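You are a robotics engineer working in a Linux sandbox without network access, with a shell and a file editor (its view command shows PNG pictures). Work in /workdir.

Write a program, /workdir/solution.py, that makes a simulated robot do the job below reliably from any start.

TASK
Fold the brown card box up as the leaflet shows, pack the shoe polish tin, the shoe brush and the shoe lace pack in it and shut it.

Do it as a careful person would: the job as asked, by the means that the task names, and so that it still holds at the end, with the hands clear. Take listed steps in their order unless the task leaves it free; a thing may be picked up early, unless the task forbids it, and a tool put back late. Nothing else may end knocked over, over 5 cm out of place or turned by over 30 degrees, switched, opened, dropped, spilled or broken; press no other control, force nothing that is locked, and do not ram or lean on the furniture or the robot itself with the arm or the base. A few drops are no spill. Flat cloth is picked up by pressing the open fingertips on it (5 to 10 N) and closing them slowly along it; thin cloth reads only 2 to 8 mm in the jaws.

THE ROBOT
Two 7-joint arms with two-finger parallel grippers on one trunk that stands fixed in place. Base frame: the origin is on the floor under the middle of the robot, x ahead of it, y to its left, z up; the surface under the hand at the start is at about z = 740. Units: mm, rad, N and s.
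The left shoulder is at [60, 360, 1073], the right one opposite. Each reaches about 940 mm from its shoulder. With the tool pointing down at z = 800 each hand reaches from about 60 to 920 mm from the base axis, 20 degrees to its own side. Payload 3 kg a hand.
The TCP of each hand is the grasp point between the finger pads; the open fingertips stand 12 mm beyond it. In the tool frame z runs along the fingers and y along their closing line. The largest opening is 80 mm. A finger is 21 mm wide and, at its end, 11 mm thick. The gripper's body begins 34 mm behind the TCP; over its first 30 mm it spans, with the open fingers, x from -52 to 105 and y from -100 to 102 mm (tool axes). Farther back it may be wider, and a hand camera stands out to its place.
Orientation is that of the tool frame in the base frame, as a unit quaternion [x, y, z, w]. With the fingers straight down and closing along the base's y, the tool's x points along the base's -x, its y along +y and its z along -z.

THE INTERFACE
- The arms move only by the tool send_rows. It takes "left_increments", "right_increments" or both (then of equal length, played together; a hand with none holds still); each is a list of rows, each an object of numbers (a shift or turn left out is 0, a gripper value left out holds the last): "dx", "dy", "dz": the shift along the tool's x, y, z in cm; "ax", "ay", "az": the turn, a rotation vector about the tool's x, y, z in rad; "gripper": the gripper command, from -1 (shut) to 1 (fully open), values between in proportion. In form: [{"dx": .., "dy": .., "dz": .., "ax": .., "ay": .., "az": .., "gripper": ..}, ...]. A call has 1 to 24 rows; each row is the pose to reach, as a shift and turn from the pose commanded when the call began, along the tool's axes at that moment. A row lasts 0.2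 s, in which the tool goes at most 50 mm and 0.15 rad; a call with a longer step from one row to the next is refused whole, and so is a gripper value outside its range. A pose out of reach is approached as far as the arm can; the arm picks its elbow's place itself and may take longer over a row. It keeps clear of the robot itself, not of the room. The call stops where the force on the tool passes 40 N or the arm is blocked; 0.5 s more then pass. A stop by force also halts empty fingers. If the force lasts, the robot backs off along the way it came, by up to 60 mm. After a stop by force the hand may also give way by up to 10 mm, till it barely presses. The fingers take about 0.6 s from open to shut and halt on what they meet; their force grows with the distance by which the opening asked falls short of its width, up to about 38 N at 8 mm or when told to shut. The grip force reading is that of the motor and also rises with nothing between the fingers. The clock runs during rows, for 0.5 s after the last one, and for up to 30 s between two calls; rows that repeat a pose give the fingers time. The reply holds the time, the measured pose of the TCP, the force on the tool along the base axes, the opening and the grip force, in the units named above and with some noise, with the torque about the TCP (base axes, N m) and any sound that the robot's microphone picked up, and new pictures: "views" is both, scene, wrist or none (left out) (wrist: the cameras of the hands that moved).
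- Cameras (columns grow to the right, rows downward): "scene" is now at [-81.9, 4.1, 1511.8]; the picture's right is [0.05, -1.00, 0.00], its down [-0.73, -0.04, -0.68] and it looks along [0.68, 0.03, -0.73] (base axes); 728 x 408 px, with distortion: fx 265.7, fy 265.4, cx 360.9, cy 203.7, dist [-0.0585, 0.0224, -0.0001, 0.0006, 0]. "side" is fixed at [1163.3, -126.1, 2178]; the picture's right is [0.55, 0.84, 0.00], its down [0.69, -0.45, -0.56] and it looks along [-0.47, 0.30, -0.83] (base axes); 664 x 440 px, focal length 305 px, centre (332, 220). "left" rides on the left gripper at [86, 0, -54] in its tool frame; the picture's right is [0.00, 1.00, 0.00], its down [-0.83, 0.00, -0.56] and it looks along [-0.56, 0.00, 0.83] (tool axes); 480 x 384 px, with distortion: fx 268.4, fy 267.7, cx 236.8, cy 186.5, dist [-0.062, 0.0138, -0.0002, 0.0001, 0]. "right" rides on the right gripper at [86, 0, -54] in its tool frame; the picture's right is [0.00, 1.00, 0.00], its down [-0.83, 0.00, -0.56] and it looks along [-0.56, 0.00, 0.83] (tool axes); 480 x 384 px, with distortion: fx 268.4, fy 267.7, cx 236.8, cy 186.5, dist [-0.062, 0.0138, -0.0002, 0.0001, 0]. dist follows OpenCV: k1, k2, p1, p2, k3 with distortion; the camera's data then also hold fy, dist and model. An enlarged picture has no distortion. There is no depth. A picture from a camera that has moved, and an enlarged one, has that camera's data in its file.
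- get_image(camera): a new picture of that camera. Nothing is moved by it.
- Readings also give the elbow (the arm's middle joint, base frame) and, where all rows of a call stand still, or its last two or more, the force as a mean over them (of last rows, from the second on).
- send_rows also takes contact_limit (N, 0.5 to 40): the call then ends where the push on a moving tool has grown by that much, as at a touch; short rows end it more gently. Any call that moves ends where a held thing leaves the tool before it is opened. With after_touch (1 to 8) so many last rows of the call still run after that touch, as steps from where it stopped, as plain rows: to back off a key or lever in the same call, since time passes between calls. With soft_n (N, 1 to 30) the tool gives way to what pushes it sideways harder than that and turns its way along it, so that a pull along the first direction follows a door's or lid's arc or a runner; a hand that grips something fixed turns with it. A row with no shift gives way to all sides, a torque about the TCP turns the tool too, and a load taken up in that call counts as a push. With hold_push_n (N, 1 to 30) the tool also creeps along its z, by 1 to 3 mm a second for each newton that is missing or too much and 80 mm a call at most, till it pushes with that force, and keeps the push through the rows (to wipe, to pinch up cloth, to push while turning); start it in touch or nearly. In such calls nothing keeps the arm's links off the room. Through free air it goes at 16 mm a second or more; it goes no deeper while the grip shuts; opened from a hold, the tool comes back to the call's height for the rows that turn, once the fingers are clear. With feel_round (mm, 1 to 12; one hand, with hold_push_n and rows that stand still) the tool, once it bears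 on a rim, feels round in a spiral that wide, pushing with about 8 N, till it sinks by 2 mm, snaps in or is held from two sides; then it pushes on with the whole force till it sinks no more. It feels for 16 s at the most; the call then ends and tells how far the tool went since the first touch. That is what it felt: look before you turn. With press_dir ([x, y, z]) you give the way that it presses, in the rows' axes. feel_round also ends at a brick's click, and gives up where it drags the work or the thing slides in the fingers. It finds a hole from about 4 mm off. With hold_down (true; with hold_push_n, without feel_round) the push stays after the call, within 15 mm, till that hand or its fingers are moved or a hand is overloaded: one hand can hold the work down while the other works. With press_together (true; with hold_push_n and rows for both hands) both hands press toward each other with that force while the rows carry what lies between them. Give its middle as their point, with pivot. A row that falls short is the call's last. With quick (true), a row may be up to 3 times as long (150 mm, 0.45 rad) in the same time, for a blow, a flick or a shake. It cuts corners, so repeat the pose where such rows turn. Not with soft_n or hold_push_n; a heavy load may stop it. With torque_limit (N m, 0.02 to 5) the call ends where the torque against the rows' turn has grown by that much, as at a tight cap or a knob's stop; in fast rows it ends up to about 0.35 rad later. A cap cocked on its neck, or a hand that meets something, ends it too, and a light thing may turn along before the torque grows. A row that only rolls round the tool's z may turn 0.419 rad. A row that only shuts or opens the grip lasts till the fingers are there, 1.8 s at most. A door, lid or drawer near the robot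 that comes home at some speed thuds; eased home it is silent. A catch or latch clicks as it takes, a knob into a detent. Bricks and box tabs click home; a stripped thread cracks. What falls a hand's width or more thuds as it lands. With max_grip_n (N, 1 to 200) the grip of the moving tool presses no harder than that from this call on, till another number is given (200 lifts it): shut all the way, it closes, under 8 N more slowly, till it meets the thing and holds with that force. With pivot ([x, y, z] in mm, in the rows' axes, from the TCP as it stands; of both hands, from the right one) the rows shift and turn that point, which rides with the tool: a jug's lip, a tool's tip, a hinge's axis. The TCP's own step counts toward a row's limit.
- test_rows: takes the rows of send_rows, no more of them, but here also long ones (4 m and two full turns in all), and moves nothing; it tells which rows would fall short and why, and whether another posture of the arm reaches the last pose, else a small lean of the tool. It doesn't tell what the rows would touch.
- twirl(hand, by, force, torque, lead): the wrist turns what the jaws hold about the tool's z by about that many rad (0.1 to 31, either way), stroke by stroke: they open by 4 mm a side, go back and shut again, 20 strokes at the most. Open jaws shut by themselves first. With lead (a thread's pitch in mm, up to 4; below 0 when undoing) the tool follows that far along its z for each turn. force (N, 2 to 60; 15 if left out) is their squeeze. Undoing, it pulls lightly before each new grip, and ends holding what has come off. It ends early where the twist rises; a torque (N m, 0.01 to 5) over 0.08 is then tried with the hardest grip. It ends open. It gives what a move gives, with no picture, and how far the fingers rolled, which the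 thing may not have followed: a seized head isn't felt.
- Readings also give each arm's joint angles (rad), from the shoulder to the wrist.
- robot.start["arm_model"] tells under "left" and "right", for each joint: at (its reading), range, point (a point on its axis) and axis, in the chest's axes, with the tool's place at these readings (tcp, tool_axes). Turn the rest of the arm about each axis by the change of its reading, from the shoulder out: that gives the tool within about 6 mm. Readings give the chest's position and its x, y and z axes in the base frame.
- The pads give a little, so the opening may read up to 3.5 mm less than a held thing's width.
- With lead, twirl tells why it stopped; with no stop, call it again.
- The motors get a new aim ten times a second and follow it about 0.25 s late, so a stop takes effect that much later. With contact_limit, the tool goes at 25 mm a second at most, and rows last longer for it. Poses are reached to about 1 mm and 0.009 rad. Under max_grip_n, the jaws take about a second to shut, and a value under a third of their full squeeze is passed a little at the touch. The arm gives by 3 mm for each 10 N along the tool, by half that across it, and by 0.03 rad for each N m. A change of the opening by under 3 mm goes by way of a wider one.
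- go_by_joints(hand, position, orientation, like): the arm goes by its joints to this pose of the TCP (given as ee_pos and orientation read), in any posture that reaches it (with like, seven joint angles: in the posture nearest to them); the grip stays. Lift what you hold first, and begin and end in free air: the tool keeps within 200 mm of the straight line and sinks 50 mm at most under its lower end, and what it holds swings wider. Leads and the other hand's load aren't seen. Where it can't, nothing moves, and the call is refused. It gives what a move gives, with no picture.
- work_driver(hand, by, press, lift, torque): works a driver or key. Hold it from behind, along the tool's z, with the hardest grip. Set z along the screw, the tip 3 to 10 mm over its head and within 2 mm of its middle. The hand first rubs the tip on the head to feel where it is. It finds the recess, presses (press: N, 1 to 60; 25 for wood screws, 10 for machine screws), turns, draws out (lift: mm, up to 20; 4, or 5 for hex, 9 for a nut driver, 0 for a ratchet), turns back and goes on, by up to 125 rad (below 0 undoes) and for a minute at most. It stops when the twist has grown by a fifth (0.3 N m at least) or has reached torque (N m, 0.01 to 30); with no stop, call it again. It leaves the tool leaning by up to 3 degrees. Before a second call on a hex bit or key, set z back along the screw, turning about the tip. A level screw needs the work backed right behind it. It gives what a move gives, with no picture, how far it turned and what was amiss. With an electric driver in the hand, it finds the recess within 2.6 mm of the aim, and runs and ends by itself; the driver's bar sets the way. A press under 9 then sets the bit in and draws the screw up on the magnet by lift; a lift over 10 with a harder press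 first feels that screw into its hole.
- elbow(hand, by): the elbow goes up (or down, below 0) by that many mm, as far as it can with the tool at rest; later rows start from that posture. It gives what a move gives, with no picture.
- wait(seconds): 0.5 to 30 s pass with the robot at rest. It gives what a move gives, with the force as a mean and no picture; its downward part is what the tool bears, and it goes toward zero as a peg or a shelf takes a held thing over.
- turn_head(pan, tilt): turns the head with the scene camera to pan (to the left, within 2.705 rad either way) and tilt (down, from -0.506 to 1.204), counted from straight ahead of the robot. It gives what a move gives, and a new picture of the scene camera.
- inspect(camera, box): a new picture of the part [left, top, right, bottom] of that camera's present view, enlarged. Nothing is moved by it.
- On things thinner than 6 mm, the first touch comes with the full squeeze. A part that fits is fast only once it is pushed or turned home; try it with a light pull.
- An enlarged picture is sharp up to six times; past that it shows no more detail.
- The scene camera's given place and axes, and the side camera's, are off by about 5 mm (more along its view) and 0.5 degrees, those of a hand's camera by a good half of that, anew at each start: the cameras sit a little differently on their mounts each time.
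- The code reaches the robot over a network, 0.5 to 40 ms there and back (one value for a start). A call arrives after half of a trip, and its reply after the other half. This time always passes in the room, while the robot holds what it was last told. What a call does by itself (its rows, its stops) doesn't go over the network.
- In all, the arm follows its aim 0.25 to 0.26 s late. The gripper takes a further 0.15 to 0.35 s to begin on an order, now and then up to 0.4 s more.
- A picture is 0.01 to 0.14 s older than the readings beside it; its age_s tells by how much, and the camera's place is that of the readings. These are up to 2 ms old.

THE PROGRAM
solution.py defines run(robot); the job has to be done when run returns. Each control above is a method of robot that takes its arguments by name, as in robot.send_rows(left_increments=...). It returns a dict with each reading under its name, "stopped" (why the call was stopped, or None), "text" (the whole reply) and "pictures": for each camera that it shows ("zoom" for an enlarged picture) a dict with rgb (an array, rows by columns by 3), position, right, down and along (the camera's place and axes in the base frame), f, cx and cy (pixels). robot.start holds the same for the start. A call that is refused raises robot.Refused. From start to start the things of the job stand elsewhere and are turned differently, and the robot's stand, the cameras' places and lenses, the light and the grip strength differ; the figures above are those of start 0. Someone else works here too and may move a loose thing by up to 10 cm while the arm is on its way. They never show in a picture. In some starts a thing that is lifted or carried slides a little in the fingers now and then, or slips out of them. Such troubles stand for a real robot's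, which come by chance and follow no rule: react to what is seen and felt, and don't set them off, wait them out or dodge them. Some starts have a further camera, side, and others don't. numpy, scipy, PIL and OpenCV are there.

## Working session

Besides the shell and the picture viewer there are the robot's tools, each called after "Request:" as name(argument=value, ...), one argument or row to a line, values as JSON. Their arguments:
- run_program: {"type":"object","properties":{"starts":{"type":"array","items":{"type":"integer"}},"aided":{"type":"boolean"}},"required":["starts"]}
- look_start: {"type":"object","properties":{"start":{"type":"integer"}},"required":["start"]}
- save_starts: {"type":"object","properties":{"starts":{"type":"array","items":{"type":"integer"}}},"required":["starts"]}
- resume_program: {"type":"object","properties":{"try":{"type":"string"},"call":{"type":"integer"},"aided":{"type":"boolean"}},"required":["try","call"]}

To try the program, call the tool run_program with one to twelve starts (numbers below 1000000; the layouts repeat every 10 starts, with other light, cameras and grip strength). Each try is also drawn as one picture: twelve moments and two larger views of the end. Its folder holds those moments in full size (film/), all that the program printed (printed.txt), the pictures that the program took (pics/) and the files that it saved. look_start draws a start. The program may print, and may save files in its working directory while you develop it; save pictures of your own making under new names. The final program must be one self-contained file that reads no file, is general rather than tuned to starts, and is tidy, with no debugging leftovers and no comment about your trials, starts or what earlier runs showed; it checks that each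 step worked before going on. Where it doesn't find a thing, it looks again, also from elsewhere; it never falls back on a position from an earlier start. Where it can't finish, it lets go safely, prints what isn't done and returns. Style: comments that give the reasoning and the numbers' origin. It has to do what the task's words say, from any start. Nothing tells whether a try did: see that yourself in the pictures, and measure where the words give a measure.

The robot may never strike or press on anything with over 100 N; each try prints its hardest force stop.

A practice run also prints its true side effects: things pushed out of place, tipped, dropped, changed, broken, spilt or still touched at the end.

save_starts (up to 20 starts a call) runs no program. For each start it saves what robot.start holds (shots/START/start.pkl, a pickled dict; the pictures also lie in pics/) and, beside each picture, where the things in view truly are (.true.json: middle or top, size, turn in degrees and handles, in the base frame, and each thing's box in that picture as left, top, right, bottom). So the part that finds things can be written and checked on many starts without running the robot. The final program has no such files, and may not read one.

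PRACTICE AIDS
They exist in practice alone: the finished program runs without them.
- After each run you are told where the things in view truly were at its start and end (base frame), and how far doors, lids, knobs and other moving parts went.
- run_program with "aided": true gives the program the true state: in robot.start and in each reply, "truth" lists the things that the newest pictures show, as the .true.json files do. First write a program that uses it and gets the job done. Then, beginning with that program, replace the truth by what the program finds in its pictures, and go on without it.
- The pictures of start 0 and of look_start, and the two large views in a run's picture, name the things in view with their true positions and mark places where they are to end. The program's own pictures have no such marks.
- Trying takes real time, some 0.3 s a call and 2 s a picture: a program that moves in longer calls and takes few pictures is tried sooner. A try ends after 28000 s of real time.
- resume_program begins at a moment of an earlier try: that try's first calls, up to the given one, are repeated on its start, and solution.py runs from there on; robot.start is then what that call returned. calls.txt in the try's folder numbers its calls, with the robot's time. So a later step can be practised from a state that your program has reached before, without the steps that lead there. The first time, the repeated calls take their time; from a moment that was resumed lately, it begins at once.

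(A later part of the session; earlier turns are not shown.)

Request:
resume_program(
  try="046_start3",
  call=104,
  aided=true,
)

```text
start 3: the program ran to its end; ended at 304 s after 22 calls; force stops 0; side effects: care box front is still touched; picture: runs/048_start3/film.png
truly, at the start (base frame, mm): brown card box middle [647.0, 76.0, 741.0], turned -110.0 degrees; shoe polish tin middle [619.0, 326.0, 749.0], turned -111.0 degrees; brown card box inside top [651.0, 75.0, 742.0], turned -110.0 degrees; shoe brush middle [657.0, -292.0, 751.0], turned -103.0 degrees; shoe lace pack middle [726.0, -321.0, 749.0], turned -86.0 degrees; brown card box front wall middle [577.0, 101.0, 741.0], turned to 0.0 degrees (shut 90.0, open 0.0); brown card box left front ear middle [612.0, 194.0, 741.0], turned to -0.0 degrees (shut 90.0, open 0.0); brown card box right inner wall middle [592.0, -77.0, 741.0], turned to -0.0 degrees (shut 90.0, open 0.0); brown card box right wall top middle [602.0, -51.0, 741.0], turned to -0.0 degrees (shut 90.0, open 0.0); brown card box right front ear middle [545.0, 7.0, 741.0], turned to -0.0 degrees (shut 90.0, open 0.0); brown card box left outer wall middle [683.0, 177.0, 741.0], turned to -0.0 degrees (shut 90.0, open 0.0); brown card box right outer wall middle [611.0, -25.0, 741.0], turned to -0.0 degrees (shut 90.0, open 0.0); brown card box left wall top middle [692.0, 204.0, 741.0], turned to -0.0 degrees (shut 90.0, open 0.0); brown card box left inner wall middle [701.0, 230.0, 741.0], turned to -0.0 degrees (shut 90.0, open 0.0); brown card box right back ear middle [682.0, -42.0, 741.0], turned to 0.0 degrees (shut 90.0, open 0.0); brown card box back wall middle [717.0, 51.0, 741.0], turned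 to -0.0 degrees (shut 90.0, open 0.0)
truly, at the end (base frame, mm): brown card box middle [594.0, -4.0, 741.0], turned -88.0 degrees; shoe polish tin middle [619.0, 326.0, 749.0], turned -111.0 degrees; brown card box inside top [598.0, -4.0, 742.0], turned -88.0 degrees; shoe brush middle [657.0, -292.0, 751.0], turned -103.0 degrees; shoe lace pack middle [726.0, -321.0, 749.0], turned -86.0 degrees; brown card box left front ear middle [562.0, 74.0, 767.0], turned to 87.4 degrees (shut 90.0, open 0.0); brown card box front wall middle [543.0, -6.0, 767.0], turned to 85.6 degrees (shut 90.0, open 0.0); brown card box left outer wall middle [591.0, 103.0, 742.0], turned to 0.7 degrees (shut 90.0, open 0.0); brown card box left back ear middle [623.0, 78.0, 768.0], turned to 80.3 degrees (shut 90.0, open 0.0); brown card box left wall top middle [590.0, 131.0, 743.0], turned to 0.9 degrees (shut 90.0, open 0.0); brown card box back wall middle [646.0, -3.0, 767.0], turned to 83.1 degrees (shut 90.0, open 0.0); brown card box left inner wall middle [590.0, 159.0, 744.0], turned to 0.4 degrees (shut 90.0, open 0.0); brown card box left lid wing middle [653.0, 89.0, 841.0], turned to -1.3 degrees (shut 90.0, open 0.0); brown card box right front ear middle [566.0, -84.0, 767.0], turned to 89.4 degrees (shut 90.0, open 0.0); brown card box right wall top middle [596.0, -83.0, 793.0], turned to 87.6 degrees (shut 90.0, open 0.0); brown card box lid middle [655.0, -3.0, 840.0], turned to -0.4 degrees (shut 90.0, open 0.0)
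truly, parts that move: brown card box front wall turns from 90 (shut) to 0 (open) degrees: 0 at the start, 0 to 139.6 on the way, 85.6 at the end; brown card box left front ear turns from 90 (shut) to 0 (open) degrees: -0 at the start, -4.1 to 155.2 on the way, 87.4 at the end; brown card box right inner wall turns from 90 (shut) to 0 (open) degrees: -0 at the start, -0 to 118.6 on the way, 91.6 at the end; brown card box right wall top turns from 90 (shut) to 0 (open) degrees: -0 at the start, -0.3 to 88.9 on the way, 87.6 at the end; brown card box right front ear turns from 90 (shut) to 0 (open) degrees: -0 at the start, -4.1 to 160.1 on the way, 89.4 at the end; brown card box left outer wall turns from 90 (shut) to 0 (open) degrees: -0 at the start, -3.2 to 7.1 on the way, 0.7 at the end; brown card box right outer wall turns from 90 (shut) to 0 (open) degrees: -0 at the start, -2 to 91.3 on the way, 89.5 at the end; brown card box left wall top turns from 90 (shut) to 0 (open) degrees: -0 at the start, -0.4 to 1 on the way, 0.9 at the end
```

Request:
resume_program(
  try="046_start0",
  call=57,
  aided=true,
)

```text
start 0: the program ran to its end; ended at 448 s after 90 calls; force stops 1, the hardest at 40 N; side effects: none; picture: runs/049_start0/film.png
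truly, at the start (base frame, mm): brown card box middle [659.0, 35.0, 741.0], turned -127.0 degrees; shoe polish tin middle [605.0, 292.0, 749.0], turned -121.0 degrees; brown card box inside top [662.0, 33.0, 742.0], turned -127.0 degrees; shoe brush middle [641.0, -268.0, 751.0], turned -54.0 degrees; shoe lace pack middle [736.0, -251.0, 749.0], turned -92.0 degrees; brown card box left front ear middle [660.0, 158.0, 741.0], turned to -0.0 degrees (shut 90.0, open 0.0); brown card box front wall middle [600.0, 80.0, 741.0], turned to 0.0 degrees (shut 90.0, open 0.0); brown card box left outer wall middle [723.0, 121.0, 741.0], turned to -0.0 degrees (shut 90.0, open 0.0); brown card box left wall top middle [740.0, 144.0, 741.0], turned to -0.0 degrees (shut 90.0, open 0.0); brown card box left inner wall middle [757.0, 166.0, 741.0], turned to -0.0 degrees (shut 90.0, open 0.0); brown card box right front ear middle [541.0, -1.0, 741.0], turned to -0.0 degrees (shut 90.0, open 0.0); brown card box right inner wall middle [561.0, -95.0, 741.0], turned to -0.0 degrees (shut 90.0, open 0.0); brown card box right wall top middle [578.0, -73.0, 741.0], turned to -0.0 degrees (shut 90.0, open 0.0); brown card box left back ear middle [777.0, 71.0, 741.0], turned to 0.0 degrees (shut 90.0, open 0.0); brown card box right outer wall middle [595.0, -50.0, 741.0], turned to -0.0 degrees (shut 90.0, open 0.0); brown card box back wall middle [719.0, -10.0, 741.0], turned to -0.0 degrees (shut 90.0, open 0.0)
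truly, at the end (base frame, mm): brown card box middle [611.0, 10.0, 752.0], turned -77.0 degrees; shoe polish tin middle [605.0, 292.0, 749.0], turned -121.0 degrees; brown card box inside top [615.0, 11.0, 752.0], turned -77.0 degrees; shoe brush middle [641.0, -268.0, 751.0], turned -54.0 degrees; shoe lace pack middle [736.0, -251.0, 749.0], turned -92.0 degrees; brown card box right front ear middle [591.0, -77.0, 793.0], turned to 83.2 degrees (shut 90.0, open 0.0); brown card box left front ear middle [532.0, 94.0, 784.0], turned to 0.3 degrees (shut 90.0, open 0.0); brown card box right inner wall middle [648.0, -148.0, 752.0], turned to 0.0 degrees (shut 90.0, open 0.0); brown card box left inner wall middle [574.0, 169.0, 752.0], turned to 0.2 degrees (shut 90.0, open 0.0); brown card box right wall top middle [641.0, -122.0, 752.0], turned to -0.1 degrees (shut 90.0, open 0.0); brown card box left wall top middle [580.0, 142.0, 752.0], turned to -0.2 degrees (shut 90.0, open 0.0); brown card box right outer wall middle [635.0, -94.0, 752.0], turned to 0.2 degrees (shut 90.0, open 0.0); brown card box left outer wall middle [586.0, 114.0, 752.0], turned to 0.2 degrees (shut 90.0, open 0.0); brown card box left back ear middle [658.0, 123.0, 741.0], turned to 0.1 degrees (shut 90.0, open 0.0); brown card box right back ear middle [703.0, -70.0, 741.0], turned to -0.0 degrees (shut 90.0, open 0.0); brown card box front wall middle [554.0, -3.0, 785.0], turned to 52.7 degrees (shut 90.0, open 0.0)
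truly, parts that move: brown card box left front ear turns from 90 (shut) to 0 (open) degrees: -0 at the start, -0 to 1.3 on the way, 0.3 at the end; brown card box front wall turns from 90 (shut) to 0 (open) degrees: 0 at the start, 0 to 120.3 on the way, 52.7 at the end; brown card box left outer wall turns from 90 (shut) to 0 (open) degrees: -0 at the start, -0 to 2.4 on the way, 0.2 at the end; brown card box left wall top turns from 90 (shut) to 0 (open) degrees: -0 at the start, -7.1 to 0.5 on the way, -0.2 at the end; brown card box left inner wall turns from 90 (shut) to 0 (open) degrees: -0 at the start, -7.1 to 0.2 on the way, 0.2 at the end; brown card box right front ear turns from 90 (shut) to 0 (open) degrees: -0 at the start, -5.3 to 146.7 on the way, 83.2 at the end; brown card box right inner wall turns from 90 (shut) to 0 (open) degrees: -0 at the start, -0 to 0.4 on the way, 0 at the end; brown card box right wall top turns from 90 (shut) to 0 (open) degrees: -0 at the start, -0.4 to -0 on the way, -0.1 at the end
FAIL 147 the right ears do not stay in
```

View /workdir/runs/049_start0/film.png

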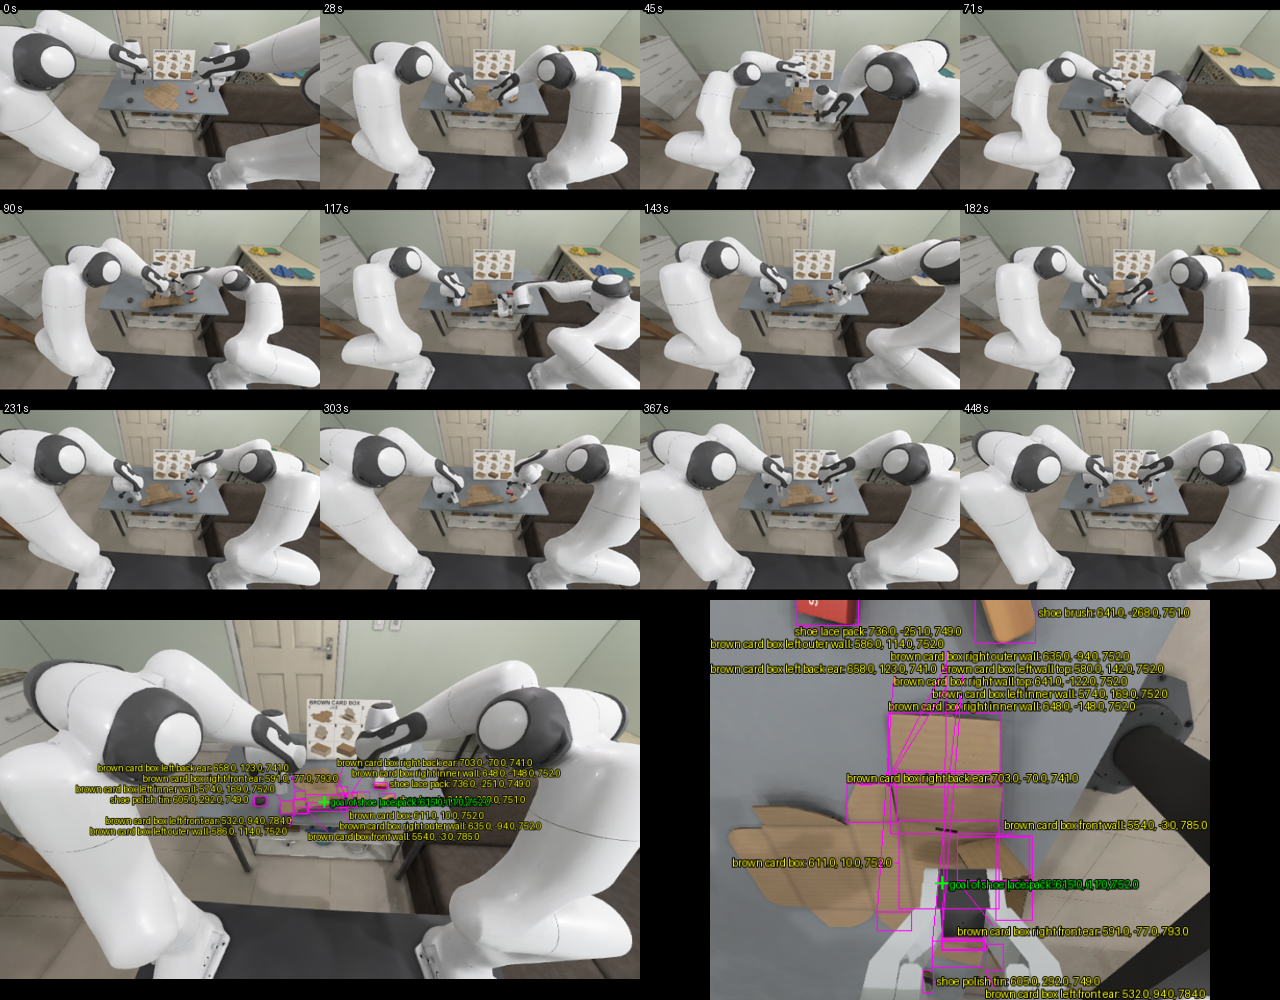

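```bash
cd /workdir; head -5 runs/049_start0/dev.txt | cut -c1-250; python3 dev/lg.py 049_start0 58 60 RbE,RfE,bW,fW,both; python3 dev/lg.py 048_start3 105 130 RbE,bW,RoW,RWt,RiW;  python3 dev/lg.py 046_start0 1 57 bW,fW | awk 'NR<22 || NR%4==0' | cut -c1-130
```

```text
resumed /workdir/runs/046_start0 57 25.6
[81] t193 ['look:6', 'fold_ears:17'] 11.0s box [650.4  26. ] y19.2 q0.47 err [20.4 10. ] 0.1 fW=60(65) bW=29(17) RfE=144(1) RbE=28(?)
[82] t208 ['look:6', 'fold_ears:17'] 17.3s box [648.8  24.5] y17.6 q0.18 err [18.8  8.5] -1.5 fW=54(65) bW=18(?) RfE=151(1) RbE=31(?)
[99] t265 ['look:6', 'fold_ears:17'] 9.6s box [616.5   9.2] y12.5 q0.39 err [ 5.5 -1.8] -0.6 fW=76(64) bW=85(?) RfE=24(1) RbE=20(-0)
[100] t279 ['look:6', 'fold_ears:17'] 18.8s box [615.3  14.2] y12.4 q0.26 err [4.3 3.2] -0.7 fW=76(?) bW=90(?) RfE=24(1) RbE=25(-0) RLidw=0(27)
58 resume:21 L-19,147,171 g0 R-85,-97,175 g0 | box604,7 y11 t16 RbE=0 RfE=0 fW=65
59 fold_ears:8 L22,182,60 g64 R-95,-192,119 g80 | box604,7 y11 t16 RfE=0 fW=65
60 press:3 L24,183,9 g64 R-93,-191,119 g80 | box602,6 y11 t7 RfE=0 bW=17
105 roll_in:6 R-6,-210,54 g34 | box594,-5 y1 bW=78 RoW=46 RWt=-0 RiW=1
106 roll_in:8 R-6,-108,77 g34 | box593,-5 y1 RbE=87 RoW=83 RWt=11 RiW=4
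107 roll_in:10 R-9,-73,60 F-0,-2,0 g33 | box594,-4 y2 RbE=95 RoW=91 RWt=48 RiW=12
108 roll_in:12 R-9,-68,49 F-0,-1,2 g34 | box594,-4 y2 RbE=98 bW=77 RoW=91 RWt=67 RiW=20
109 roll_in:14 R-8,-67,26 g34 | box594,-5 y1 RbE=89 bW=77 RoW=88 RWt=66 RiW=73
110 roll_in:15 R-7,-69,26 g34 | box593,-5 y1 RbE=89 bW=77 RoW=88 RWt=66 RiW=76
111 roll_in:16 R-7,-71,26 g23 | box593,-4 y1 RbE=93 bW=77 RoW=90 RWt=64 RiW=87
112 roll_in:18 R-7,-73,12 g22 | box593,-5 y1 RbE=89 bW=77 RoW=89 RWt=60 RiW=102
113 roll_in:19 R-7,-77,12 g22 | box593,-5 y1 RbE=89 bW=78 RoW=89 RWt=60 RiW=107
114 roll_in:20 R-8,-79,12 g6 | box594,-4 y1 RbE=90 bW=78 RoW=90 RWt=61 RiW=119
115 roll_in:23 R-7,-77,8 F-7,-9,25 g8 | box594,-3 y2 RbE=90 bW=79 RoW=90 RWt=60 RiW=117
116 roll_in:29 R-7,-79,8 F-0,-5,25 g7 | box594,-2 y2 RbE=90 bW=79 RoW=90 RWt=64 RiW=115
117 roll_in:29 R-7,-79,7 F-1,-5,26 g6 | box594,-2 y2 RbE=90 bW=80 RoW=90 RWt=67 RiW=113
118 roll_in:29 R-8,-79,7 F-1,-3,26 g6 | box595,-2 y2 RbE=90 bW=80 RoW=90 RWt=71 RiW=109
119 roll_in:29 R-8,-78,7 F-2,-2,27 g6 | box595,-3 y2 RbE=90 bW=81 RoW=90 RWt=74 RiW=107
120 roll_in:29 R-8,-78,7 F-1,-2,27 g6 | box595,-3 y2 RbE=90 bW=81 RoW=90 RWt=76 RiW=104
121 roll_in:29 R-8,-78,6 F-2,-2,29 g6 | box595,-3 y2 RbE=90 bW=82 RoW=90 RWt=79 RiW=101
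122 roll_in:29 R-7,-79,6 F2,-1,26 g6 | box594,-3 y2 RbE=90 bW=82 RoW=90 RWt=82 RiW=98
123 roll_in:29 R-7,-79,7 F-2,-1,29 g6 | box594,-3 y2 RbE=90 bW=83 RoW=90 RWt=88 RiW=93
124 roll_in:29 R-7,-79,6 F-2,-2,28 g6 | box594,-3 y2 RbE=90 bW=83 RoW=90 RWt=89 RiW=92 click
125 roll_in:31 R-8,-78,8 g40 | box595,-4 y2 RbE=89 bW=83 RoW=90 RWt=88 RiW=92
126 roll_in:32 R-78,-180,89 g40 | box594,-4 y2 bW=83 RWt=88
1 survey:5 L-106,79,190 g0 R50,-127,191 g0 | box659,35 y-37 bW=-0 fW=0
2 survey:6 L-31,113,190 g0 R102,-63,190 g0 | box659,35 y-37 bW=-0 fW=0
3 drag:6 L-0,150,150 g0 R-0,-150,151 g0 | box659,35 y-37
4 drag:10 L-1,151,25 g0 R1,-151,24 g0 | box659,35 y-37
5 drag:11 L-1,151,7 g0 R0,-150,6 g0 | box659,35 y-37
6 drag:12 L-0,151,2 F-3,-0,5 g0 R0,-150,2 F-2,-1,7 g0 | box659,35 y-37
7 drag:15 L-35,139,2 F3,0,6 g0 R5,-156,2 F-1,2,7 g0 | box628,22 y-21 fW=0
8 drag:15 L-71,134,0 F2,2,2 g0 R6,-157,2 F-2,-2,9 g0 | box600,26 y-6 fW=-0
9 drag:16 L-72,133,30 g0 R7,-155,29 g0 | box599,26 y-6 fW=-0
10 drag:6 L-29,141,151 g0 R2,-158,150 g0 | box599,26 y-6 fW=-0
11 drag:10 L0,149,25 g0 R1,-150,25 g0 | box599,26 y-6
12 drag:11 L0,150,5 g0 R1,-149,6 g0 | box599,26 y-6
13 drag:12 L-1,150,2 F-2,0,8 g0 R0,-149,2 F-2,1,6 g0 | box600,26 y-6
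14 drag:15 L-10,149,2 F3,1,6 g0 R0,-150,2 F-2,-0,7 g0 | box587,20 y-1
15 drag:16 L-14,149,30 g0 R-0,-150,30 g0 | box587,20 y-1 fW=0
16 drag:6 L-5,150,152 g0 R1,-149,149 g0 | box587,20 y-1
17 raise_front:4 L68,37,70 g56 R-116,-119,60 g0 | box587,20 y-1 bW=-0 fW=0
18 raise_front:5 L68,37,11 g56 R-116,-66,-23 g0 | box587,20 y-1 bW=-0 fW=0
19 raise_front:6 L68,37,5 F-5,3,15 g56 | box588,19 y-1 bW=-0 fW=0
20 raise_front:7 R-56,-65,104 g0 | box609,19 y-1 t55 bW=55 fW=3
21 raise_front:8 | box609,19 y-1 t55 bW=55 fW=3
24 raise_front:12 L13,46,4 F-6,2,17 g44 | box589,19 y-1 bW=23 fW=1
28 raise_front:15 R-28,-62,26 g0 | box591,18 y0 bW=23 fW=134
32 raise_front:18 R-81,-61,31 g0 | box592,18 y1 bW=23 fW=81
36 raise_back:6 R161,-102,12 g0 | box592,18 y1 bW=24 fW=81
40 press:5 L-17,22,2 F-2,3,13 g50 | box592,18 y1 bW=24 fW=80
44 raise_back:12 L-1,174,75 g64 | box592,18 y1 bW=37
48 press:3 L1,176,7 g64 | box592,18 y1
52 finish_back:9 R-79,-85,64 g80 | box591,17 y0
56 finish_back:14 L0,176,46 g64 | box591,17 y1
```

```bash
cd /workdir; grep -v -E "^[0-9]+ [0-9.]+ s (send_rows|wait)$" runs/049_start0/calls.txt | head; paste <(head -45 runs/049_start0/calls.txt | cut -d' ' -f1,2) <(head -45 runs/046_start0/calls.txt | cut -d' ' -f2) | tr '\n' ';'; echo; python3 dev/lg.py 047_start4 149 194 things | sed 's/box59[0-9],[-0-9]* y[-0-9]*//' | cut -c1-170 | tail -28
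```

```text
1 4.4	4.4;2 7.9	7.9;3 12.8	12.8;4 14.4	14.4;5 15.6	15.6;6 16.7	16.8;7 22.1	22.1;8 26.8	27.3;9 27.9	28.6;10 29.7	30.3;11 31.2	31.9;12 32.4	33.0;13 33.5	34.2;14 35.6	36.3;15 36.8	37.5;16 38.5	39.2;17 44.7	45.4;18 46.2	47.0;19 47.4	48.1;20 50.7	51.5;21 53.8	54.5;22 56.5	57.2;23 58.4	59.2;24 60.0	60.8;25 64.8	65.5;26 66.1	66.9;27 67.2	68.0;28 68.4	69.2;29 69.5	70.3;30 70.7	71.5;31 74.2	75.0;32 76.1	76.9;33 78.0	78.8;34 81.5	82.1;35 82.8	83.5;36 84.0	84.6;37 89.9	90.6;38 91.4	92.7;39 92.4	93.7;40 94.2	95.4;41 97.1	98.4;42 99.1	100.4;43 100.9	102.2;44 104.2	106.0;45 105.1	107.0;
167 pick:14 R37,-276,29 g46 |  pol[ 40. 311.   9.]/-110 bru[  37. -273.   11.]/-87 lac[ -0. -29.  11.]/180
168 pick:15 R38,-276,7 g46 |  pol[ 40. 311.   9.]/-110 bru[  37. -273.   11.]/-87 lac[ -0. -29.  11.]/180
169 pick:15 R38,-276,7 g26 |  pol[ 40. 311.   9.]/-110 bru[  38. -273.   12.]/-87 lac[ -0. -29.  11.]/180
170 put_in:5 R-3,-15,84 g26 |  pol[ 40. 311.   9.]/-110 bru[  0. -15.  89.]/181 lac[ -0. -29.  11.]/180
171 put_in:5 R-2,33,38 g26 |  pol[ 40. 311.   9.]/-110 bru[ 1. 33. 43.]/181 lac[ -0. -29.  11.]/180
172 put_in:8 R-2,33,18 g26 |  pol[ 40. 311.   9.]/-110 bru[ 1. 33. 23.]/181 lac[ -0. -29.  11.]/180 STOP
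173 put_in:9 R-2,26,20 F2,-0,3 g34 |  pol[ 39. 304.   9.]/-110 bru[ 1. 28. 13.]/-179 lac[ -0. -31.  11.]/180
174 put_in:10 R-4,28,75 g34 |  pol[ 44. 304.   9.]/-111 bru[ 1. 29. 13.]/-180 lac[ -1. -30.  11.]/180
175 put_in:11 R-3,28,99 g80 |  pol[ 44. 304.   9.]/-111 bru[ 1. 29. 13.]/-180 lac[ -1. -30.  11.]/180
176 find:6 L-43,122,171 g0 R-48,-128,170 g0 |  pol[ 44. 304.   9.]/-111 bru[ 1. 29. 13.]/-180 lac[ -1. -30.  11.]/180
177 pack:7 L-42,212,120 g0 R-51,-263,119 g0 |  pol[ 44. 304.   9.]/-111 bru[ 1. 29. 13.]/-180 lac[ -1. -30.  11.]/180
178 make_room:2 L-5,-2,75 g0 |  pol[ 44. 304.   9.]/-111 bru[ 1. 29. 13.]/-180 lac[ -1. -30.  11.]/180
179 make_room:3 L-5,-1,34 g0 |  pol[ 44. 304.   9.]/-111 bru[ 1. 29. 13.]/-180 lac[ -1. -30.  11.]/180
180 make_room:4 L-5,-1,16 g0 |  pol[ 44. 304.   9.]/-111 bru[ 1. 29. 13.]/-180 lac[ -1. -30.  11.]/180 STOP
181 make_room:7 L-3,-1,100 g80 |  pol[ 44. 304.   9.]/-111 bru[ 1. 29. 13.]/-180 lac[ -1. -30.  11.]/180
182 pick:6 L-41,211,118 g80 |  pol[ 44. 304.   9.]/-111 bru[ 1. 29. 13.]/-180 lac[ -1. -30.  11.]/180
183 pick:8 L47,304,68 g80 |  pol[ 44. 304.   9.]/-111 bru[ 1. 29. 13.]/-180 lac[ -1. -30.  11.]/180
184 pick:14 L47,302,31 g70 |  pol[ 44. 304.   9.]/-111 bru[ 1. 29. 13.]/-180 lac[ -1. -30.  11.]/180
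185 pick:15 L47,303,9 g70 |  pol[ 44. 304.   9.]/-111 bru[ 1. 29. 13.]/-180 lac[ -1. -30.  11.]/180
186 pick:15 L47,303,9 g49 |  pol[ 44. 303.  10.]/-111 bru[ 1. 29. 13.]/-180 lac[ -1. -30.  11.]/180
187 put_in:5 L-4,-2,52 g49 |  pol[-7. -2. 52.]/-111 bru[ 1. 29. 13.]/-180 lac[ -1. -30.  11.]/180
188 put_in:8 L-3,-2,34 g48 |  pol[-6. -1. 36.]/-110 bru[ 1. 29. 13.]/-180 lac[ -1. -30.  11.]/180 STOP
189 put_in:9 L-3,-2,35 g58 |  pol[-6. -2. 32.]/-111 bru[ 1. 29. 13.]/-180 lac[ -1. -30.  11.]/180
190 put_in:10 L-3,-1,75 g58 |  pol[-7. -2. 32.]/-113 bru[ 1. 29. 13.]/-180 lac[ -1. -30.  11.]/180
191 put_in:11 L-3,-1,100 g80 |  pol[-7. -2. 32.]/-115 bru[ 1. 29. 13.]/-180 lac[ -1. -30.  11.]/180
192 find:6 L-42,122,171 g0 R-48,-128,171 g0 |  pol[-7. -2. 32.]/-115 bru[ 1. 29. 13.]/-180 lac[ -1. -30.  11.]/180
193 find:6 L5,296,200 g80 R-5,-303,200 g80 |  pol[-7. -2. 32.]/-115 bru[ 1. 29. 13.]/-180 lac[ -1. -30.  11.]/180
194 find:6 L135,255,201 g80 R125,-266,200 g80 |  pol[-7. -2. 32.]/-115 bru[ 1. 29. 13.]/-180 lac[ -1. -30.  11.]/180
```

```bash
cd /workdir; grep -h NOTE runs/046_start*/dev.txt runs/047*/dev.txt | sed 's/.*\] //; s/[0-9.]\+/N/g' | sort | uniq -c | sort -rn | cut -c1-260 | head; grep -h NOTE runs/046_start4/dev.txt | cut -c1-300; python3 dev/lg.py 046_start4 164 170 things | cut -c1-170
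```

```text
      7 None ['heard: click']
      6 stopped in row N (right hand): the force on the tool changed by as much as was asked; the commanded pose now lies on the row's line, as far along as the tool got []
      5 stopped in row N (left hand): the force on the tool passed its limit at N N (the readings are from after the stop) (hand on the other arm); the commanded pose is now the measured one ['right hand out of reach, approached as far as the arm can: row N (r
      2 stopped in row N (left hand): the force on the tool changed by as much as was asked; the commanded pose now lies on the row's line, as far along as the tool got []
      1 stopped in row N (right hand): the held thing left the tool; the commanded pose is now the measured one []
   NOTE 116 ['roll_in:26', 'fold_and_pack:11'] None ['heard: click']
   NOTE 143 ['roll_in:21', 'fold_and_pack:11'] None ['heard: click']
   NOTE 168 ['put_in:5', 'pack:12'] stopped in row 14 (right hand): the held thing left the tool; the commanded pose is now the measured one []
   NOTE 177 ['put_in:8', 'pack:12'] stopped in row 5 (right hand): the force on the tool changed by as much as was asked; the commanded pose now lies on the row's line, as far along as the tool got []
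   NOTE 182 ['make_room:2', 'pack:8'] stopped in row 5 (left hand): the force on the tool passed its limit at 53 N (the readings are from after the stop) (hand on the other arm); the commanded pose is now the measured one ['right hand out of reach, approached as far as the arm can: row 5 (row 5: the
164 pick:8 R38,-281,70 g80 | box595,-1 y-1 pol[ 40. 308.   9.]/-110 bru[  37. -276.   11.]/-87 lac[ -2. -31.  11.]/180
165 pick:14 R37,-279,32 g46 | box595,-1 y-1 pol[ 40. 308.   9.]/-110 bru[  37. -276.   11.]/-87 lac[ -2. -31.  11.]/180
166 pick:15 R38,-279,9 g46 | box595,-1 y-1 pol[ 40. 308.   9.]/-110 bru[  37. -276.   11.]/-87 lac[ -2. -31.  11.]/180
167 pick:15 R38,-279,9 g25 | box595,-1 y-1 pol[ 40. 308.   9.]/-110 bru[  38. -276.   12.]/-87 lac[ -2. -31.  11.]/180
168 put_in:5 R4,-223,42 g0 | box595,-1 y-1 pol[ 40. 308.   9.]/-110 bru[  -5. -228.   13.]/-142 lac[ -2. -31.  11.]/180 STOP
169 put_in:6 R4,-224,103 g80 | box595,-1 y-1 pol[ 40. 308.   9.]/-110 bru[  -5. -228.   13.]/-142 lac[ -2. -31.  11.]/180
170 pack:10 L-45,260,120 g0 | box595,-1 y-1 pol[ 40. 308.   9.]/-110 bru[  -5. -228.   13.]/-142 lac[ -2. -31.  11.]/180
```

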